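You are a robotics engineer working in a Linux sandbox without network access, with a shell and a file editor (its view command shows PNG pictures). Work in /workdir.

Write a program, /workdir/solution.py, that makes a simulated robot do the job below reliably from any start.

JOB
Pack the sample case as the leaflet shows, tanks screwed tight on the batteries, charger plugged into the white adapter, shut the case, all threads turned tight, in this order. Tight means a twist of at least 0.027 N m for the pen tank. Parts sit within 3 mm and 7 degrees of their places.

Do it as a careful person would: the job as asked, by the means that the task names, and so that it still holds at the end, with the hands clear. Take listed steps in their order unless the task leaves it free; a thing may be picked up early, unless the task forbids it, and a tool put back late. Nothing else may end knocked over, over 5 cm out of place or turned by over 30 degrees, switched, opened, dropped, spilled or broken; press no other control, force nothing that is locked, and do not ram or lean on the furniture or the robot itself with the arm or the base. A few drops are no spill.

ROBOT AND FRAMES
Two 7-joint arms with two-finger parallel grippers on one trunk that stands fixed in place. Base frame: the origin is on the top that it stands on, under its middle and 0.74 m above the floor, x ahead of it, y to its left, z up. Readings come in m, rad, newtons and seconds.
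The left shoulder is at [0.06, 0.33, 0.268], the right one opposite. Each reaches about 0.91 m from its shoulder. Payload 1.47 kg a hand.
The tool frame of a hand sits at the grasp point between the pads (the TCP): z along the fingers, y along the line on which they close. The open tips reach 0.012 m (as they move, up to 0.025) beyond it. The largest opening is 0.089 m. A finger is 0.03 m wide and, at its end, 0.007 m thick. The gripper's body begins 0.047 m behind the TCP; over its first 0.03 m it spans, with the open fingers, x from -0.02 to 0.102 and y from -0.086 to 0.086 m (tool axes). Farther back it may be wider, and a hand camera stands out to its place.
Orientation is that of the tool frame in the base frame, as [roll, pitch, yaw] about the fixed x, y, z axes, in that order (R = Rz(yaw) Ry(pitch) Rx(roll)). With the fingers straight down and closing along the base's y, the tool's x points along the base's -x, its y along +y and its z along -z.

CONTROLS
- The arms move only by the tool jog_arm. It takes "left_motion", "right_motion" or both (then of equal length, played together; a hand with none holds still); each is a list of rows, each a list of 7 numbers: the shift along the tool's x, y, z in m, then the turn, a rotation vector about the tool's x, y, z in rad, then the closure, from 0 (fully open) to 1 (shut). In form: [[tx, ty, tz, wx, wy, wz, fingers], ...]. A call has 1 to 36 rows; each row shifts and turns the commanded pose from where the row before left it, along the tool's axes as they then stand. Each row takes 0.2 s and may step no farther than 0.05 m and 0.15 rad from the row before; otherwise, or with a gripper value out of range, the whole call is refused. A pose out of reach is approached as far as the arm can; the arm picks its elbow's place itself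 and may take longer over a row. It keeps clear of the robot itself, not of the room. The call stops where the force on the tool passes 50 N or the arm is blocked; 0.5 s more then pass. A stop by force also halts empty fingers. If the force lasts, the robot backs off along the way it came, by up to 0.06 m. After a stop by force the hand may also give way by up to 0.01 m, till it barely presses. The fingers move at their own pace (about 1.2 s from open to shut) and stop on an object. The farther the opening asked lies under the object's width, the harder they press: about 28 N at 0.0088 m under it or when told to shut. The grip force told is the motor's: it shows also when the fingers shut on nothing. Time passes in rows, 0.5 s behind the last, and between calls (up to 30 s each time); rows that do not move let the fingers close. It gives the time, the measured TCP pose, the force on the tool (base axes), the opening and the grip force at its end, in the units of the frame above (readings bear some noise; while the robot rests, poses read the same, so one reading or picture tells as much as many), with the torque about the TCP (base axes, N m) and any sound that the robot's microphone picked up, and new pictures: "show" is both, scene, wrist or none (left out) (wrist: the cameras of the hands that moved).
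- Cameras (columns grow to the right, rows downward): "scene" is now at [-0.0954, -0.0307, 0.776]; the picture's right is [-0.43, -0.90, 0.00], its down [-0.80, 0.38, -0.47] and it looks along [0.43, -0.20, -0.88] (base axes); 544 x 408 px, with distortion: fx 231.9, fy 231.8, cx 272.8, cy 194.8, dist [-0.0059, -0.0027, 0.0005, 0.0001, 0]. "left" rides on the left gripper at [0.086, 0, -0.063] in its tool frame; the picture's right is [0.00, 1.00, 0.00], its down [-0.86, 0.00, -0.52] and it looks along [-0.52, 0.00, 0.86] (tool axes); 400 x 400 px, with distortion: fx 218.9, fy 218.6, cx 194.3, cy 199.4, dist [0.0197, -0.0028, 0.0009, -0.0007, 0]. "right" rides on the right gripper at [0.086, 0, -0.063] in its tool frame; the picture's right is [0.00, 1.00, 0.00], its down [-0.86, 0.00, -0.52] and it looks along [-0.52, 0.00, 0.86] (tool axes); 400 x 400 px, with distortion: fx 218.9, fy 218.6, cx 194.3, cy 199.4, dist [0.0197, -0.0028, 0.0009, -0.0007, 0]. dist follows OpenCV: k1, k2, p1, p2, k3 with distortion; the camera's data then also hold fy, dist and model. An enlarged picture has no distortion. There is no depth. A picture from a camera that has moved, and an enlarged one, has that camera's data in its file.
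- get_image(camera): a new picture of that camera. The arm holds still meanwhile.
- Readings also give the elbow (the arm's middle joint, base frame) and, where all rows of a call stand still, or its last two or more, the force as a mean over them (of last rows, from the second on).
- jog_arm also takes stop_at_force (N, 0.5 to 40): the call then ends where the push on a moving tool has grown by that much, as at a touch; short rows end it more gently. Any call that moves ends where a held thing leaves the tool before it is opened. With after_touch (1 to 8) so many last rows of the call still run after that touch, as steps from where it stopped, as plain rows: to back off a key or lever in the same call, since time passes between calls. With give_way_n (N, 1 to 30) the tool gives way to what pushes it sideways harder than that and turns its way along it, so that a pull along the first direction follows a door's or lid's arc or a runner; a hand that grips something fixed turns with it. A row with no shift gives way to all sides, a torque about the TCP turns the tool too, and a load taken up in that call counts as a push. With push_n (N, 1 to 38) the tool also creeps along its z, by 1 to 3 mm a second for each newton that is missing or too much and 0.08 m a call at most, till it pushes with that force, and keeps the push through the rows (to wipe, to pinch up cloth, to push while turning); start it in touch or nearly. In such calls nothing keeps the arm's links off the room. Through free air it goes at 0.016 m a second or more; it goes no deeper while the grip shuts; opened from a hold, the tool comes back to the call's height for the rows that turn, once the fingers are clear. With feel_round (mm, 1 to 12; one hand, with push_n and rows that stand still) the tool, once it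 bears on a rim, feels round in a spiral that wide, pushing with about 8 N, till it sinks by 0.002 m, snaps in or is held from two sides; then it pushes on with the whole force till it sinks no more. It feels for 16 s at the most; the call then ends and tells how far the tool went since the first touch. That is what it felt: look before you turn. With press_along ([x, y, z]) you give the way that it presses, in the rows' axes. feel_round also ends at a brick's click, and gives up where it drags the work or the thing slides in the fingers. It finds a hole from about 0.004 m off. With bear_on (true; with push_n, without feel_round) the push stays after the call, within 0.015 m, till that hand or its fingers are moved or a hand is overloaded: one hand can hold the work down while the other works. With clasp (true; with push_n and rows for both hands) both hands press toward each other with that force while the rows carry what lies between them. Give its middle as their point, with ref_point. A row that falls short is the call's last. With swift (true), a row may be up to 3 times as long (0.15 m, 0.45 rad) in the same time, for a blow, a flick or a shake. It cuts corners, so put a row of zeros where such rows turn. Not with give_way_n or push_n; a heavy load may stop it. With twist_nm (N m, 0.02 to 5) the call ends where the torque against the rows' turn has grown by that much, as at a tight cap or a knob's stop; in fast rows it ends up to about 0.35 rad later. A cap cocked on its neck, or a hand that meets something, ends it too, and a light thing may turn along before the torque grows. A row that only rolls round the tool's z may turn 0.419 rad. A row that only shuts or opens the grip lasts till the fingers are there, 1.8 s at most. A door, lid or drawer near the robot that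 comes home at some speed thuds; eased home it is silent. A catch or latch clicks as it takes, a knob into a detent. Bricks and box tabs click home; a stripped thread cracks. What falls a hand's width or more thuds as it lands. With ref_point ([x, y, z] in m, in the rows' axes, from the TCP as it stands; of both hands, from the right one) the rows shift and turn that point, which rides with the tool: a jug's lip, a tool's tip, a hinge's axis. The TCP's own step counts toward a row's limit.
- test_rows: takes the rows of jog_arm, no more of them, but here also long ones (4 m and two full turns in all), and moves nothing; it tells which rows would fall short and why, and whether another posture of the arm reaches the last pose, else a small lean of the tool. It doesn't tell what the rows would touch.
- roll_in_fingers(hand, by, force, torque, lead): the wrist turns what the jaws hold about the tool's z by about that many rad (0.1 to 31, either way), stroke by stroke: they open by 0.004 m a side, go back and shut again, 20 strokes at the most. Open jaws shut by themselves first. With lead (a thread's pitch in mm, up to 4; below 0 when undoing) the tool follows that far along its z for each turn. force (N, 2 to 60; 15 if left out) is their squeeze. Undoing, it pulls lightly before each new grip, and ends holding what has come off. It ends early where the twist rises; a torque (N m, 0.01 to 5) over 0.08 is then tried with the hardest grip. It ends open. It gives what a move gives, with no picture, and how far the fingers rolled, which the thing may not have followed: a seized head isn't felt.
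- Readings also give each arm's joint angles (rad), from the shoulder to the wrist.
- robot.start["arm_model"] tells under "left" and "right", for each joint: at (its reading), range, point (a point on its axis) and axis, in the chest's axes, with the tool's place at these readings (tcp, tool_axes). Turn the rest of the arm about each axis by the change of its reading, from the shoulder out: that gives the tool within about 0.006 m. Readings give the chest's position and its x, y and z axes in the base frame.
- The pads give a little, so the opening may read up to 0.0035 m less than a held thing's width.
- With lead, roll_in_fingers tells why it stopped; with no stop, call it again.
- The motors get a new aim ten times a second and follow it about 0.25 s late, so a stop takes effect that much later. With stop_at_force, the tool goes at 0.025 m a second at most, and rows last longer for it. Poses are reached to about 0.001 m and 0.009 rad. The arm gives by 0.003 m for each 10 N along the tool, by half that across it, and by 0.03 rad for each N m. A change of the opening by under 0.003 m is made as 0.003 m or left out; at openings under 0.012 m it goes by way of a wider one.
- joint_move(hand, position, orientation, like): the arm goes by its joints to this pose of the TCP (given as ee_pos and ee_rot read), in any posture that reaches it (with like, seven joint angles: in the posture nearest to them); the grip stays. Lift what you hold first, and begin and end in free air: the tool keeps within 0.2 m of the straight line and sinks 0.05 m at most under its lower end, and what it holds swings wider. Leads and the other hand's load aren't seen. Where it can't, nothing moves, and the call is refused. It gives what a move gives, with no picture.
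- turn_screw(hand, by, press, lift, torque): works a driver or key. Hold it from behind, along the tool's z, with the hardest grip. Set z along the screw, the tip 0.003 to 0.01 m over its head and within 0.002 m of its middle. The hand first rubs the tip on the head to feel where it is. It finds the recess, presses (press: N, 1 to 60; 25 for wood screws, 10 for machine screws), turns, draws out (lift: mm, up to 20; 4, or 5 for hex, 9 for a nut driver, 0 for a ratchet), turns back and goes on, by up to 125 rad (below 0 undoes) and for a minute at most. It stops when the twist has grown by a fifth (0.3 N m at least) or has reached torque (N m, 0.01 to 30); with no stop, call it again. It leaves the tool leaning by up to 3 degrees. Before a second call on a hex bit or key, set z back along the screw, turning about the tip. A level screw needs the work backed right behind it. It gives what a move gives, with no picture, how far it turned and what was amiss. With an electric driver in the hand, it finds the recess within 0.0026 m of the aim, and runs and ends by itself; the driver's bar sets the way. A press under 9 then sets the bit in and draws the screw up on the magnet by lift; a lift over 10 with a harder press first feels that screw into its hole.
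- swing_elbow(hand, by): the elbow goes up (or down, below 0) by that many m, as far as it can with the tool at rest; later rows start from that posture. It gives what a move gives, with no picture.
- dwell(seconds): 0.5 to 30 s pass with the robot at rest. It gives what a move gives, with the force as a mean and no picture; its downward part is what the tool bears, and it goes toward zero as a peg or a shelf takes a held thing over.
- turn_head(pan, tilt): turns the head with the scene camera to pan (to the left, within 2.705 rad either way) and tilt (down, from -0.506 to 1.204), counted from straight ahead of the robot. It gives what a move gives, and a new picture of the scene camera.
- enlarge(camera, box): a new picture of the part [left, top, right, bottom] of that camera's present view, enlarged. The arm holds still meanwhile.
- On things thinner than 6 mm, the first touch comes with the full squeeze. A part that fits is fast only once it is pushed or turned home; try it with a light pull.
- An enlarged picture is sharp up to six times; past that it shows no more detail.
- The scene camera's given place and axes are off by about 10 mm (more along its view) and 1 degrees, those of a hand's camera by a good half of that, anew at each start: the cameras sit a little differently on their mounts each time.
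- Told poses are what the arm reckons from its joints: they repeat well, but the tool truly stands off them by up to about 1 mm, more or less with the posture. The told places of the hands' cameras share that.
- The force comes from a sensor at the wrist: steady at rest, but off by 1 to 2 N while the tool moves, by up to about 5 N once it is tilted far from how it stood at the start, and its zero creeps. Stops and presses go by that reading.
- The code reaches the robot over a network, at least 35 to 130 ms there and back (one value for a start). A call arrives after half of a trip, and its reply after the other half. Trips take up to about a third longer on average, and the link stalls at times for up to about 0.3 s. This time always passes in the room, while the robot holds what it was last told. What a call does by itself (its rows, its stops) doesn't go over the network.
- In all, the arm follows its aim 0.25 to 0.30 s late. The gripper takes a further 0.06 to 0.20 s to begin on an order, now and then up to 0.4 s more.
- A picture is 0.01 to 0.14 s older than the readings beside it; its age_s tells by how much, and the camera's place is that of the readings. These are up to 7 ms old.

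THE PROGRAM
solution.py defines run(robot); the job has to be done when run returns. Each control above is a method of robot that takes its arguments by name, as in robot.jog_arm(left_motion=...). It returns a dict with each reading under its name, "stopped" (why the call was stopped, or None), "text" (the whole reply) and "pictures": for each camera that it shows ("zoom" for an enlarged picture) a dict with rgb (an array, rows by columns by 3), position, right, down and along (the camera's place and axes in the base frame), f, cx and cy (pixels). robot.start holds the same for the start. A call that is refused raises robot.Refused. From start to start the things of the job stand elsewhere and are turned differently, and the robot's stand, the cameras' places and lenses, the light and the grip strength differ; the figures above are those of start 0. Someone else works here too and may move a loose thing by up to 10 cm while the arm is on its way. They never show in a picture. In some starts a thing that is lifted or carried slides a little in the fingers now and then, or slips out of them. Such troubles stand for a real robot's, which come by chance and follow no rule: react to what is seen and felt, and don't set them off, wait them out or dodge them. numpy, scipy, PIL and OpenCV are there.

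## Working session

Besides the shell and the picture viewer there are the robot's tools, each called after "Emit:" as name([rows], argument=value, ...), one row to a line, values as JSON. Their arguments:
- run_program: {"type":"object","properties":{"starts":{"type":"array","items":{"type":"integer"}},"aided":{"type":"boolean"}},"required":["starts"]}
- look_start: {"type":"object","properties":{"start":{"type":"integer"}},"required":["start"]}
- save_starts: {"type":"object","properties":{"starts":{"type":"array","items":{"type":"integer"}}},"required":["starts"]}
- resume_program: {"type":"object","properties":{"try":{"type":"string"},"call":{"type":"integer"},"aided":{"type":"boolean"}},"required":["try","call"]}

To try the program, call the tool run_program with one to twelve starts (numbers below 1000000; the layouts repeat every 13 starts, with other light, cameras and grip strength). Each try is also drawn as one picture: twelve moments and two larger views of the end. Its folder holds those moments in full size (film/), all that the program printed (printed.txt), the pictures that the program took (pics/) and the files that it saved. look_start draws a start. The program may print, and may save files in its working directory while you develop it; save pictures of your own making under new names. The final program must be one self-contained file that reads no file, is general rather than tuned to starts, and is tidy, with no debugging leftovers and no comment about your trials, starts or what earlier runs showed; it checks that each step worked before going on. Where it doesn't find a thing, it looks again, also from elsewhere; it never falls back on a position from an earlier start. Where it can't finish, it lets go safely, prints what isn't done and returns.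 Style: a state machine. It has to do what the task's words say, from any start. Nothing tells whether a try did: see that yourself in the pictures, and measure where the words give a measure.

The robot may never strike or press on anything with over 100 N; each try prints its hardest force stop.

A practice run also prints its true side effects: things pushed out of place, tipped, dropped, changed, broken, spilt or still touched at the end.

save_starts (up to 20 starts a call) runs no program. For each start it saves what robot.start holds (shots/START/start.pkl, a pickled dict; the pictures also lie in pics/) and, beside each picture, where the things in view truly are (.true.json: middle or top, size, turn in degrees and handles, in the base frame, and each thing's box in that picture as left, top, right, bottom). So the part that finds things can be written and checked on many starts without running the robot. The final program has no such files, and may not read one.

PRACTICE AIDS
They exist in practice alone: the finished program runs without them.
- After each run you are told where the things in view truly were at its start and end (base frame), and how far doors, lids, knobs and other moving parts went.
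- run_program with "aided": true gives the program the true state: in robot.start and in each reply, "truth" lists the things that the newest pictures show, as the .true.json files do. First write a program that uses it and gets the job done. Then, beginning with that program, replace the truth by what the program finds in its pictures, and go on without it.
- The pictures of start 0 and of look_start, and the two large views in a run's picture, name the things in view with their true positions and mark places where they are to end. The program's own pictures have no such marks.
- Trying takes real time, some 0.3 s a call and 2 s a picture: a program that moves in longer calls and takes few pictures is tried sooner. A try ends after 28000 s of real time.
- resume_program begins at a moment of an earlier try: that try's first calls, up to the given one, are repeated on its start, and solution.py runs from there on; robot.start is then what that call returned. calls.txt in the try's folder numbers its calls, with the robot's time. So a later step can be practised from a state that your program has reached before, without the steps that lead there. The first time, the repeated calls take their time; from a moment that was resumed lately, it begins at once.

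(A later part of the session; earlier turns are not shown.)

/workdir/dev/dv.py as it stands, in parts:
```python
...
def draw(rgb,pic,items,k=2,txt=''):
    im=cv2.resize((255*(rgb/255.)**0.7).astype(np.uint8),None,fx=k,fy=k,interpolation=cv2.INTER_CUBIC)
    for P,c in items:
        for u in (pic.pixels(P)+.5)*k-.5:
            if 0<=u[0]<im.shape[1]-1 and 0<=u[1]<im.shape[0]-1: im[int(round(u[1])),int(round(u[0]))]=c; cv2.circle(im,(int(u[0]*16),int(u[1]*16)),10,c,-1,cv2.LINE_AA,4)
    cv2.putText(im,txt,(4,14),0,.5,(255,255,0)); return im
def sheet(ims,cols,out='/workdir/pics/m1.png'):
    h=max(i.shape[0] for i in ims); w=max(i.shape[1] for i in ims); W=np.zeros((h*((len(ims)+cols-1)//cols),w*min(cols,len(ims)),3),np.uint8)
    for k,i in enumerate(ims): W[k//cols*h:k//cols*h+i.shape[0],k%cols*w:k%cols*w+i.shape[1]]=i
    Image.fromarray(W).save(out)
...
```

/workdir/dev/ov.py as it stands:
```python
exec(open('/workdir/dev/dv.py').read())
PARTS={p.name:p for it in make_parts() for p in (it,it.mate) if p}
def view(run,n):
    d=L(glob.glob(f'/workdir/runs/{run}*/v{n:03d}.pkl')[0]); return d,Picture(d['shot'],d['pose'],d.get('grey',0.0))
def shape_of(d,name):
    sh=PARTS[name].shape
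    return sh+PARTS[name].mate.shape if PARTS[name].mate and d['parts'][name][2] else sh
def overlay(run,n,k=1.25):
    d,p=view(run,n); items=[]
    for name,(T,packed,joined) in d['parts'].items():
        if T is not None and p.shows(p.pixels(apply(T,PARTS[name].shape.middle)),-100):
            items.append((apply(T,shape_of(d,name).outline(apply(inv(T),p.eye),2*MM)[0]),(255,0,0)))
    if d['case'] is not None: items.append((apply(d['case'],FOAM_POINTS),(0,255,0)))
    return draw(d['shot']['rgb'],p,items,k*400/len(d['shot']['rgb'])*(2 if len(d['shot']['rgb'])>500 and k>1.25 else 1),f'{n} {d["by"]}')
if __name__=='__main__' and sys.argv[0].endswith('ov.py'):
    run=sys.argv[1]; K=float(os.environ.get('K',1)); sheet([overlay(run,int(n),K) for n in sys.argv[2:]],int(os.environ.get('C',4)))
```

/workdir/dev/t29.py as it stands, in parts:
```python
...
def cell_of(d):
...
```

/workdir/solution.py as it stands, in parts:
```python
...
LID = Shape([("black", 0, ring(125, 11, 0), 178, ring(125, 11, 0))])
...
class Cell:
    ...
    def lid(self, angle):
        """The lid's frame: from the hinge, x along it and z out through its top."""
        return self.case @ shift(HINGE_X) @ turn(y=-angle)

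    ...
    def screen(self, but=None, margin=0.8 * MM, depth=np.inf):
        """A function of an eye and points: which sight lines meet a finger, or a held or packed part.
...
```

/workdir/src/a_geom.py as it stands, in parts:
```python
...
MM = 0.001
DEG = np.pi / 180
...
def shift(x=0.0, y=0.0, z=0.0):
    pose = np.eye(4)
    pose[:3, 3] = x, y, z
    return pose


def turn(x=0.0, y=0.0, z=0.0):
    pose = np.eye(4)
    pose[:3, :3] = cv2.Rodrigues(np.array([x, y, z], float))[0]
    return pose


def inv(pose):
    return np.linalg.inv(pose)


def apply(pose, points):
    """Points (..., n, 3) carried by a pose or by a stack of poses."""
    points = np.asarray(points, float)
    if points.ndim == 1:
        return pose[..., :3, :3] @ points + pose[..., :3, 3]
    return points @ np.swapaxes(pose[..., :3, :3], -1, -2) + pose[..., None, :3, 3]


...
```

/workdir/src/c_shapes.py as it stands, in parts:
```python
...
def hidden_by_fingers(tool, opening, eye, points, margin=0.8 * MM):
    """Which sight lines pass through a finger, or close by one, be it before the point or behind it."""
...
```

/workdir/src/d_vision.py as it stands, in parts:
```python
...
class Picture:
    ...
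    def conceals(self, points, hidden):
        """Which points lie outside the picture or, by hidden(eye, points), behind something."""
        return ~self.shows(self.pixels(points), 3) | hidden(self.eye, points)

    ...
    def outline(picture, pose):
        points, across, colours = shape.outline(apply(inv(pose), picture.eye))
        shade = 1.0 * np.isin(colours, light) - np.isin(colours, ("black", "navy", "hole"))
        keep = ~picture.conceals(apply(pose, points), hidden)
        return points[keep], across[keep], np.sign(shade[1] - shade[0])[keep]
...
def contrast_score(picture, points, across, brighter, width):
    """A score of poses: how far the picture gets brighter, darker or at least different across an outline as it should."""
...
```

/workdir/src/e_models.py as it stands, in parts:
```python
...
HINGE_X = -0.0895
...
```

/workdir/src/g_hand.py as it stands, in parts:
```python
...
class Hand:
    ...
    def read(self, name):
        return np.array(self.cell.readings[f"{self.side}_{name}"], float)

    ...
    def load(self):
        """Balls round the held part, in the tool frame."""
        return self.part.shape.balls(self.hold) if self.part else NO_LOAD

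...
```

View /workdir/pics/m1.png

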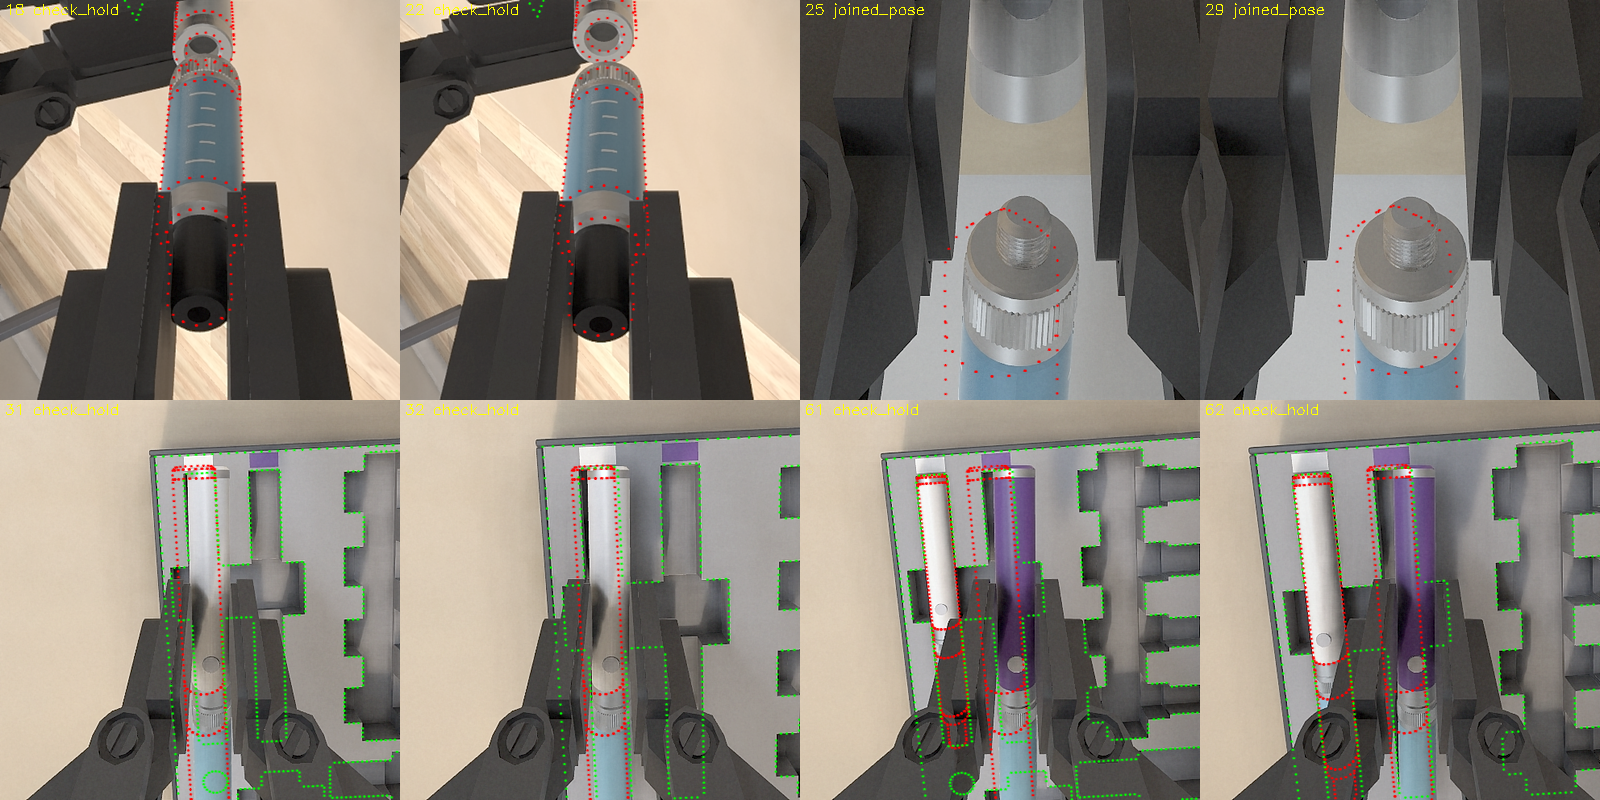

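```bash
cd /workdir && cat > dev/t35.py <<'EOF'
exec(open('/workdir/dev/t29.py').read())
ims=[]
for s in sys.argv[2:]:
    d,p=view(f'{sys.argv[1]}_start{s}',11); c=cell_of(d); hidden=c.screen(margin=2*MM)
    sc=[]; ang=np.arange(-2,112)
    for a in ang:
        pose=c.lid(a*DEG)@shift(z=.011)
        P,A,col=LID.outline(apply(inv(pose),p.eye),5*MM); k=(P[:,0]>.06)&~p.conceals(apply(pose,P),hidden); b=np.where(col[1]=='outside',1,-1)
        sc.append(contrast_score(p,P[k],A[k],b[k],2*MM)(pose[None])[0] if k.sum()>30 else 0)
    sc=np.array(sc); a=ang[sc.argmax()]; print(s,a,{int(x):round(float(y),2) for x,y in zip(ang,sc) if y>.5}, apply(inv(c.case),p.eye))
    it=[]
    for aa,col in ((a,(255,0,0)),(84 if int(s)%13==8 else 98,(0,255,0))):
        pose=c.lid(aa*DEG)@shift(z=.011); it.append((apply(pose,LID.outline(apply(inv(pose),p.eye),5*MM)[0]),col))
    ims.append(draw(d['shot']['rgb'],p,it,1.3,s))
sheet(ims,3)
EOF
python3 dev/t35.py 032 47 39 41
```

```text
47 72 {-2: 0.69, -1: 0.55, 0: 0.53, 1: 0.52, 2: 0.5, 71: 0.78, 72: 1.0, 73: 0.56} [0.1029 0.0001 0.3446]
39 96 {95: 0.58, 96: 0.92, 97: 0.81, 98: 0.55} [0.0613 0.0012 0.3695]
41 95 {-1: 0.5, 0: 0.53, 1: 0.55, 2: 0.54, 3: 0.54, 4: 0.53, 5: 0.65, 6: 0.51, 7: 0.51, 8: 0.51, 9: 0.5, 95: 0.71, 96: 0.63, 97: 0.6} [ 0.0586 -0.0011  0.3699]
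```

View /workdir/pics/m1.png

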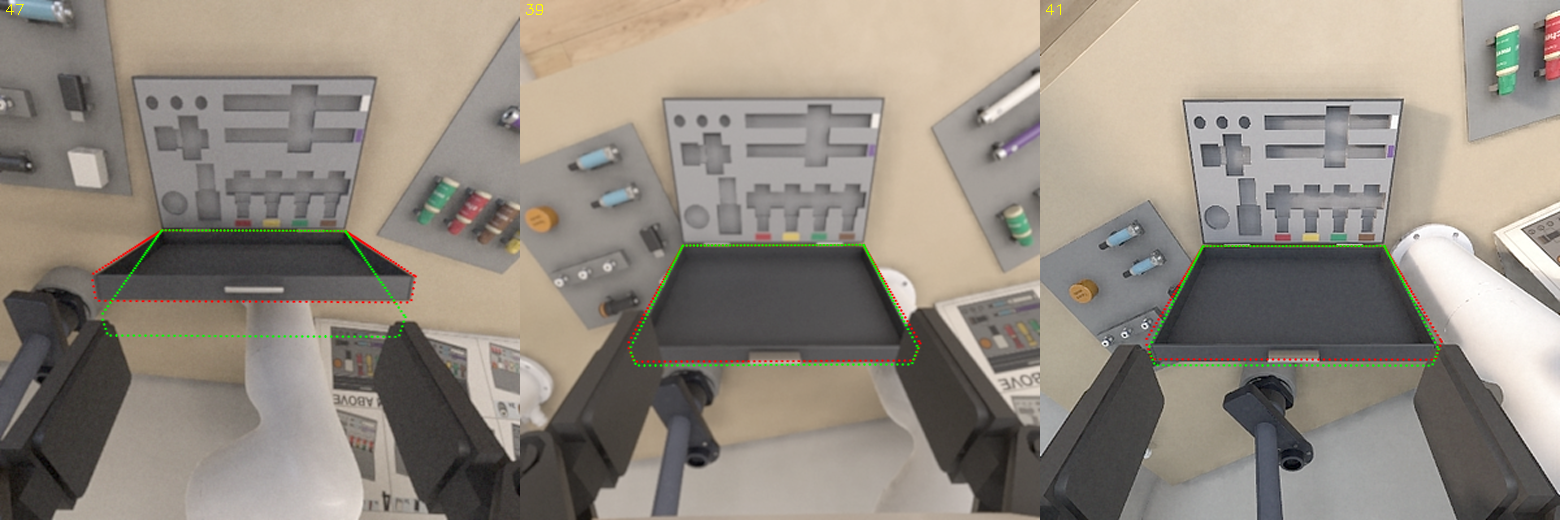

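```bash
cd /workdir && ls runs/032_start47 | grep -v pkl | head -20; ls runs/032_start47/film | head -20; cat > /tmp/a.py <<'EOF'
exec(open('/workdir/dev/ov.py').read())
for run in ('032_start47','026_start34','027_start34','031_start34'):
  case=view(run,10)[0]['case'] if '02' not in run[:2] or 1 else None
  for n in (1,4,7,8,9,10,11,12):
    try: d,_=view(run,n)
    except Exception as e: continue
    if not d['truth'] or case is None: continue
    tr=[t for t in d['truth'] if 'lid' in t['name']]
    if tr:
        tc=apply(inv(case),tr[0]['centre']); print(run,n,d['call'],(np.degrees(np.arctan2(tc[2],tc[0]-HINGE_X))-np.degrees(np.arctan2(11,89))).round(1))
EOF
python3 /tmp/a.py; head -20 runs/032_start47/calls.txt | cut -c1-200
```

```text
calls.txt
film
film.png
log.txt
pics
printed.txt
solution.py
00_0s.png
01_19s.png
02_45s.png
03_86s.png
04_111s.png
05_133s.png
06_168s.png
07_257s.png
08_319s.png
09_428s.png
10_529s.png
11_605s.png
1 2.3 s joint_move
2 4.5 s joint_move
3 6.4 s jog_arm
4 6.5 s enlarge
5 8.6 s jog_arm
6 8.7 s enlarge
7 8.8 s enlarge
8 11.0 s joint_move
9 13.2 s joint_move
10 15.1 s jog_arm
11 15.2 s enlarge
12 17.2 s jog_arm
13 17.3 s enlarge
14 17.5 s enlarge
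15 18.9 s joint_move
16 20.3 s joint_move
17 21.7 s joint_move
18 23.2 s joint_move
19 24.0 s jog_arm
20 26.4 s joint_moveTraceback (most recent call last):
  File "/tmp/a.py", line 3, in <module>
    case=view(run,10)[0]['case'] if '02' not in run[:2] or 1 else None
         ~~~~^^^^^^^^
  File "<string>", line 4, in view
IndexError: list index out of range
```

Emit:
save_starts(starts=[47,60,73,86,21])

```text
shots/47: start.pkl, pics/000_scene.true.json, pics/000_right.true.json, pics/000_left.true.json
shots/60: start.pkl, pics/000_scene.true.json, pics/000_right.true.json, pics/000_left.true.json
shots/73: start.pkl, pics/000_scene.true.json, pics/000_right.true.json, pics/000_left.true.json
shots/86: start.pkl, pics/000_scene.true.json, pics/000_right.true.json, pics/000_left.true.json
shots/21: start.pkl, pics/000_scene.true.json, pics/000_right.true.json, pics/000_left.true.json
```

```bash
cd /workdir && ls runs/032_start47/*.pkl | head -3; cat > /tmp/a.py <<'EOF'
exec(open('/workdir/dev/ov.py').read())
import json
for s in (8,21,47,60,73,86,0,1,2,3,4,5,6,7,9,10,11,12):
    try: T=json.load(open(f'/workdir/shots/{s}/pics/000_scene.true.json'))
    except Exception as e: print(s,e); continue
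    T=T if isinstance(T,list) else T.get('things',T)
    print(s,[(t['name'][:14],np.round(t['centre'],4).tolist(),t.get('tilt')) for t in T if 'case' in t['name'] or 'lid' in t['name']])
for run in ('032_start47',):
  case=view(run,11)[0]['case']
  for n in (1,4,7,8,9,10,11,12,13,20,30,40,50):
    try: d,_=view(run,n)
    except Exception as e: continue
    if not d['truth'] or case is None: continue
    tr=[t for t in d['truth'] if 'lid' in t['name']]
    if tr:
        tc=apply(inv(case),tr[0]['centre']); print(run,n,d['call'],tr[0]['centre'],(np.degrees(np.arctan2(tc[2],tc[0]-HINGE_X))-np.degrees(np.arctan2(11,89))).round(1))
EOF
python3 /tmp/a.py
```

```text
runs/032_start47/v001.pkl
runs/032_start47/v002.pkl
runs/032_start47/v003.pkl
8 [('sample case', [0.262, -0.259, 0.013], 0)]
21 [('sample case', [0.262, -0.259, 0.013], 0)]
47 [('sample case', [0.262, -0.259, 0.013], 0)]
60 [('sample case', [0.262, -0.259, 0.013], 0)]
73 [('sample case', [0.262, -0.259, 0.013], 0), ('sample case le', [-0.087, -0.625, 0.133], 0)]
86 [('sample case', [0.262, -0.259, 0.013], 0), ('sample case le', [-0.087, -0.625, 0.133], 0)]
0 [('sample case', [0.294, -0.224, 0.013], 0), ('sample case li', [0.179, -0.194, 0.113], None)]
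1 [('sample case', [0.268, -0.287, 0.013], 0)]
2 [('sample case', [0.277, -0.225, 0.013], 0), ('sample case li', [0.177, -0.163, 0.113], None)]
3 [('sample case', [0.281, -0.243, 0.013], 0)]
4 [('sample case', [0.253, -0.228, 0.013], 0), ('sample case li', [0.136, -0.239, 0.113], None)]
5 [('sample case', [0.268, -0.283, 0.013], 0)]
6 [('sample case', [0.281, -0.251, 0.013], 0)]
7 [('sample case', [0.3, -0.206, 0.013], 0), ('sample case le', [-0.051, -0.613, 0.133], 0), ('sample case li', [0.178, -0.202, 0.112], None)]
9 [('sample case', [0.301, -0.258, 0.013], 0), ('sample case le', [-0.047, -0.612, 0.133], 0), ('sample case li', [0.183, -0.23, 0.112], None)]
10 [('sample case', [0.296, -0.229, 0.013], 0)]
11 [('sample case', [0.275, -0.28, 0.013], 0), ('sample case le', [-0.03, -0.624, 0.133], 0)]
12 [('sample case', [0.277, -0.243, 0.013], 0), ('sample case le', [-0.089, -0.665, 0.133], 0)]
```

View /workdir/runs/032_start47/film.png

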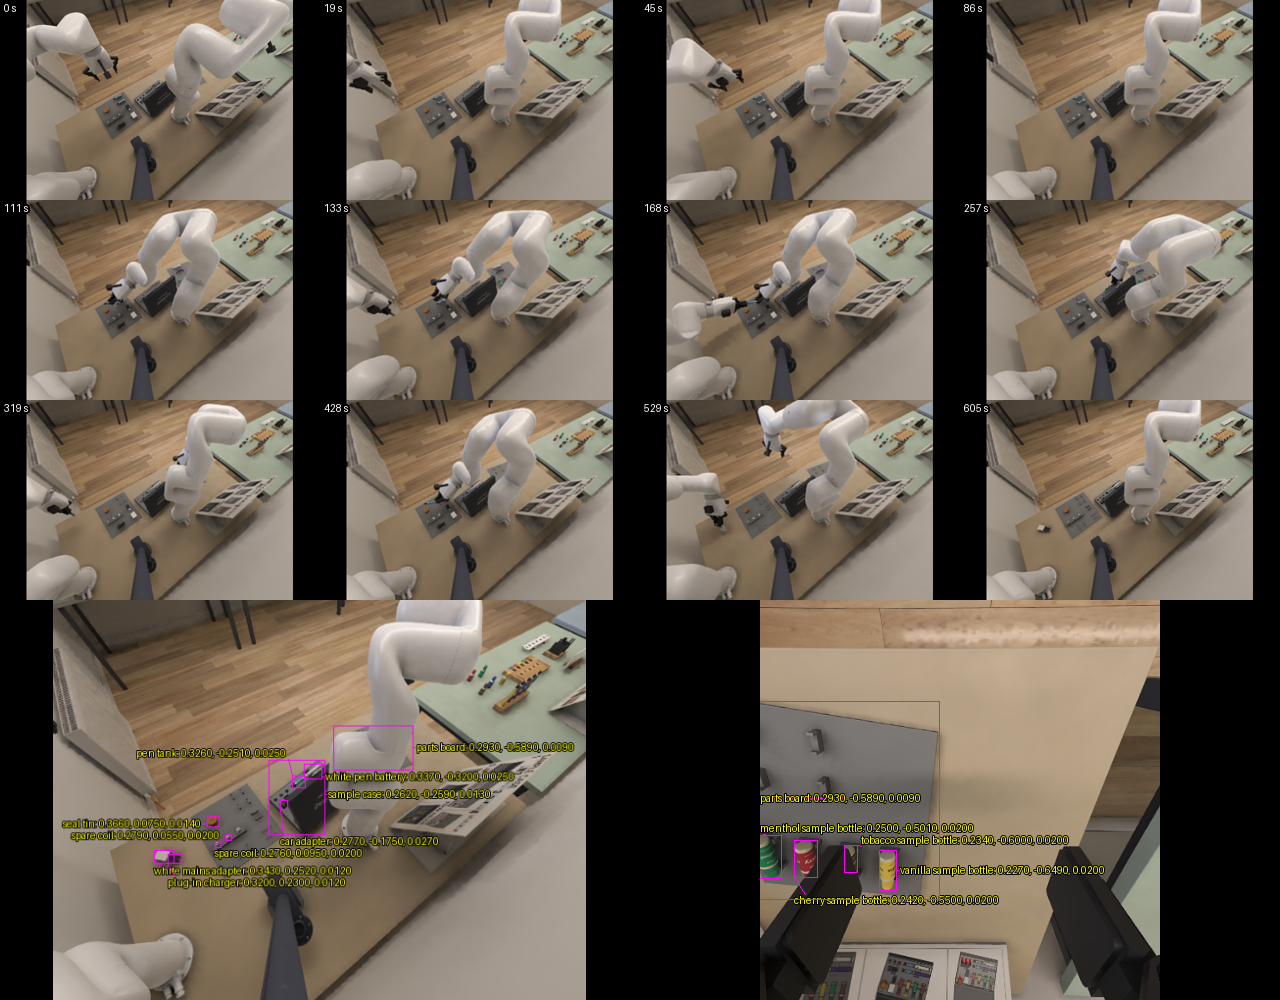

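```bash
cd /workdir && cat > /tmp/a.py <<'EOF'
exec(open('/workdir/dev/ov.py').read())
ims=[]
for f in ('00_0s','01_19s','02_45s','03_86s','11_605s'):
    im=np.array(Image.open(f'/workdir/runs/032_start47/film/{f}.png').convert('RGB')); h,w=im.shape[:2]
    c=im[int(h*.33):int(h*.68),int(w*.33):int(w*.66)]; c=cv2.resize((255*(c/255.)**.6).astype(np.uint8),None,fx=400/c.shape[1],fy=400/c.shape[1],interpolation=cv2.INTER_CUBIC); ims.append(c)
for n in (7,8):
    d,p=view('032_start47',n); ims.append(draw(d['shot']['rgb'],p,[],400/len(d['shot']['rgb']),str(n)))
d,p=view('026_start34',7); ims.append(draw(d['shot']['rgb'],p,[],400/len(d['shot']['rgb']),'26/34'))
sheet(ims,4)
for n in range(1,60):
    try: d,_=view('032_start47',n)
    except: continue
    if d['truth']:
        x=[(t['name'],t['centre']) for t in d['truth'] if 'lid' in t['name']]
        if x: print(n,x)
EOF
python3 /tmp/a.py
```

```text
(no output)
```

View /workdir/pics/m1.png

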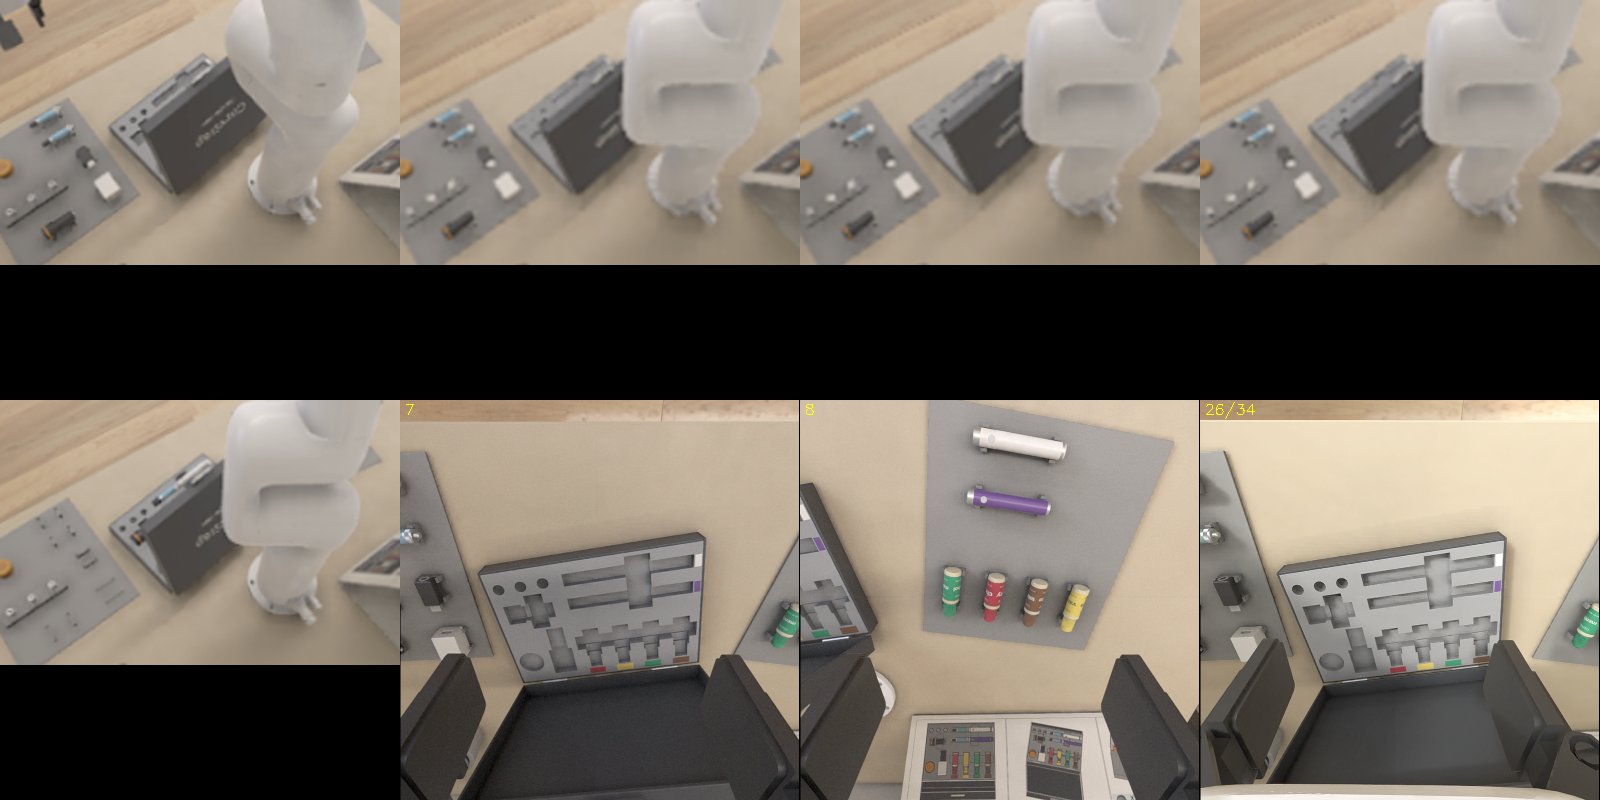

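```bash
cd /workdir && cat > /tmp/a.py <<'EOF'
exec(open('/workdir/dev/t29.py').read())
def lid(run,n,case):
    d,p=view(run,n); hidden=lambda eye,P: hidden_by_fingers(d['tool'],d['opening'],eye,P,2*MM)
    sc=[]; ang=np.arange(50,112)
    for a in ang:
        pose=case@shift(HINGE_X)@turn(y=-a*DEG)@shift(z=.011)
        P,A,col=LID.outline(apply(inv(pose),p.eye),5*MM); k=(P[:,0]>.03)&~p.conceals(apply(pose,P),hidden); b=np.where(col[1]=='outside',1,-1)
        sc.append(contrast_score(p,P[k],A[k],b[k],2*MM)(pose[None])[0] if k.sum()>10 else 0)
    sc=np.array(sc); print(run,n,ang[sc.argmax()],sc.max().round(2))
for run in ('032_start47','026_start34'):
    case=view(run,11)[0]['case']
    for n in (7,8,9,10,11): lid(run,n,case)
ims=[]
A=[np.array(Image.open(f'/workdir/runs/032_start47/film/{f}.png').convert('RGB')) for f in ('00_0s','01_19s','03_86s','04_111s','11_605s')]
print([a.shape for a in A])
for im in A:
    h,w=im.shape[:2]; c=im[int(h*.38):int(h*.62),int(w*.39):int(w*.56)]; ims.append(cv2.resize((255*(c/255.)**.6).astype(np.uint8),(320,340),interpolation=cv2.INTER_CUBIC))
sheet(ims,5)
EOF
python3 /tmp/a.py; sed -n 50,62p runs/032_start47/calls.txt; sed -n 18,24p runs/032_start47/log.txt; grep -n "def \|class " dev/sim.py | head -40
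```

```text
032_start47 7 72 1.0
032_start47 8 51 0.45
032_start47 9 57 0.31
032_start47 10 50 0
032_start47 11 72 1.0
026_start34 7 72 1.0
026_start34 8 56 0.52
026_start34 9 52 0.18
026_start34 10 50 0
026_start34 11 50 0
[(400, 640, 3), (400, 640, 3), (400, 640, 3), (400, 640, 3), (400, 640, 3)]
50 82.9 s joint_move
51 84.1 s joint_move
52 85.7 s joint_move
53 86.5 s jog_arm
54 88.8 s joint_move
55 90.2 s joint_move
56 92.4 s joint_move
57 92.5 s enlarge
58 94.6 s jog_arm
59 96.7 s joint_move
60 98.8 s joint_move
61 99.0 s enlarge
62 100.1 s jog_arm
    v10 find coil 2 [0.84 0.81 0.8  0.79 0.34]
    v10 find coil 3 [0.81 0.79 0.34 0.3  0.25]
FIND_LID  [call 48, t 49, real 162]
    v11 lid at 72.0 1.0
PICK tank 1 [call 57, t 92, real 188]
    v11 pick tank 1 right 0 1.52
    v12 resting tank 1 0.87 0.89 [-0.5  -0.53 -0.09 -0.24 -0.01  0.14]
5:class Pic:
6:    def __init__(s,h): s.eye=(h.tool@h.mount)[:3,3]
7:class Fake:
8:    class Refused(Exception): pass
9:    def __init__(s,n):
11:    def reply(s,k,**x):
21:    def jog_arm(s,**a):
31:    def joint_move(s,hand,position,orientation,like):
33:    def roll_in_fingers(s,hand,**a): return {**s.reply(hand),'stopped':'asked','fingers rolled':0.}
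37:def _mr(c,p,*a):
41:def _fc(f,p): f.cell.case=W['case']; f.cell.case_known=True; seats(f.cell)
42:def _fp(f,views,on_racks):
46:def _nb(f,*a):
48:def _fl(f):
52:def _grasp(h,p,T,w): W['width']=w-MM; _g(h,p,T,w)
55:def _rel(h,g): W['true'][h.part]=h.held; _r(h,g)
58:def _move(h,goal,speed=.1,**o):
68:def _wrap(name):
70:    def g(self):
```

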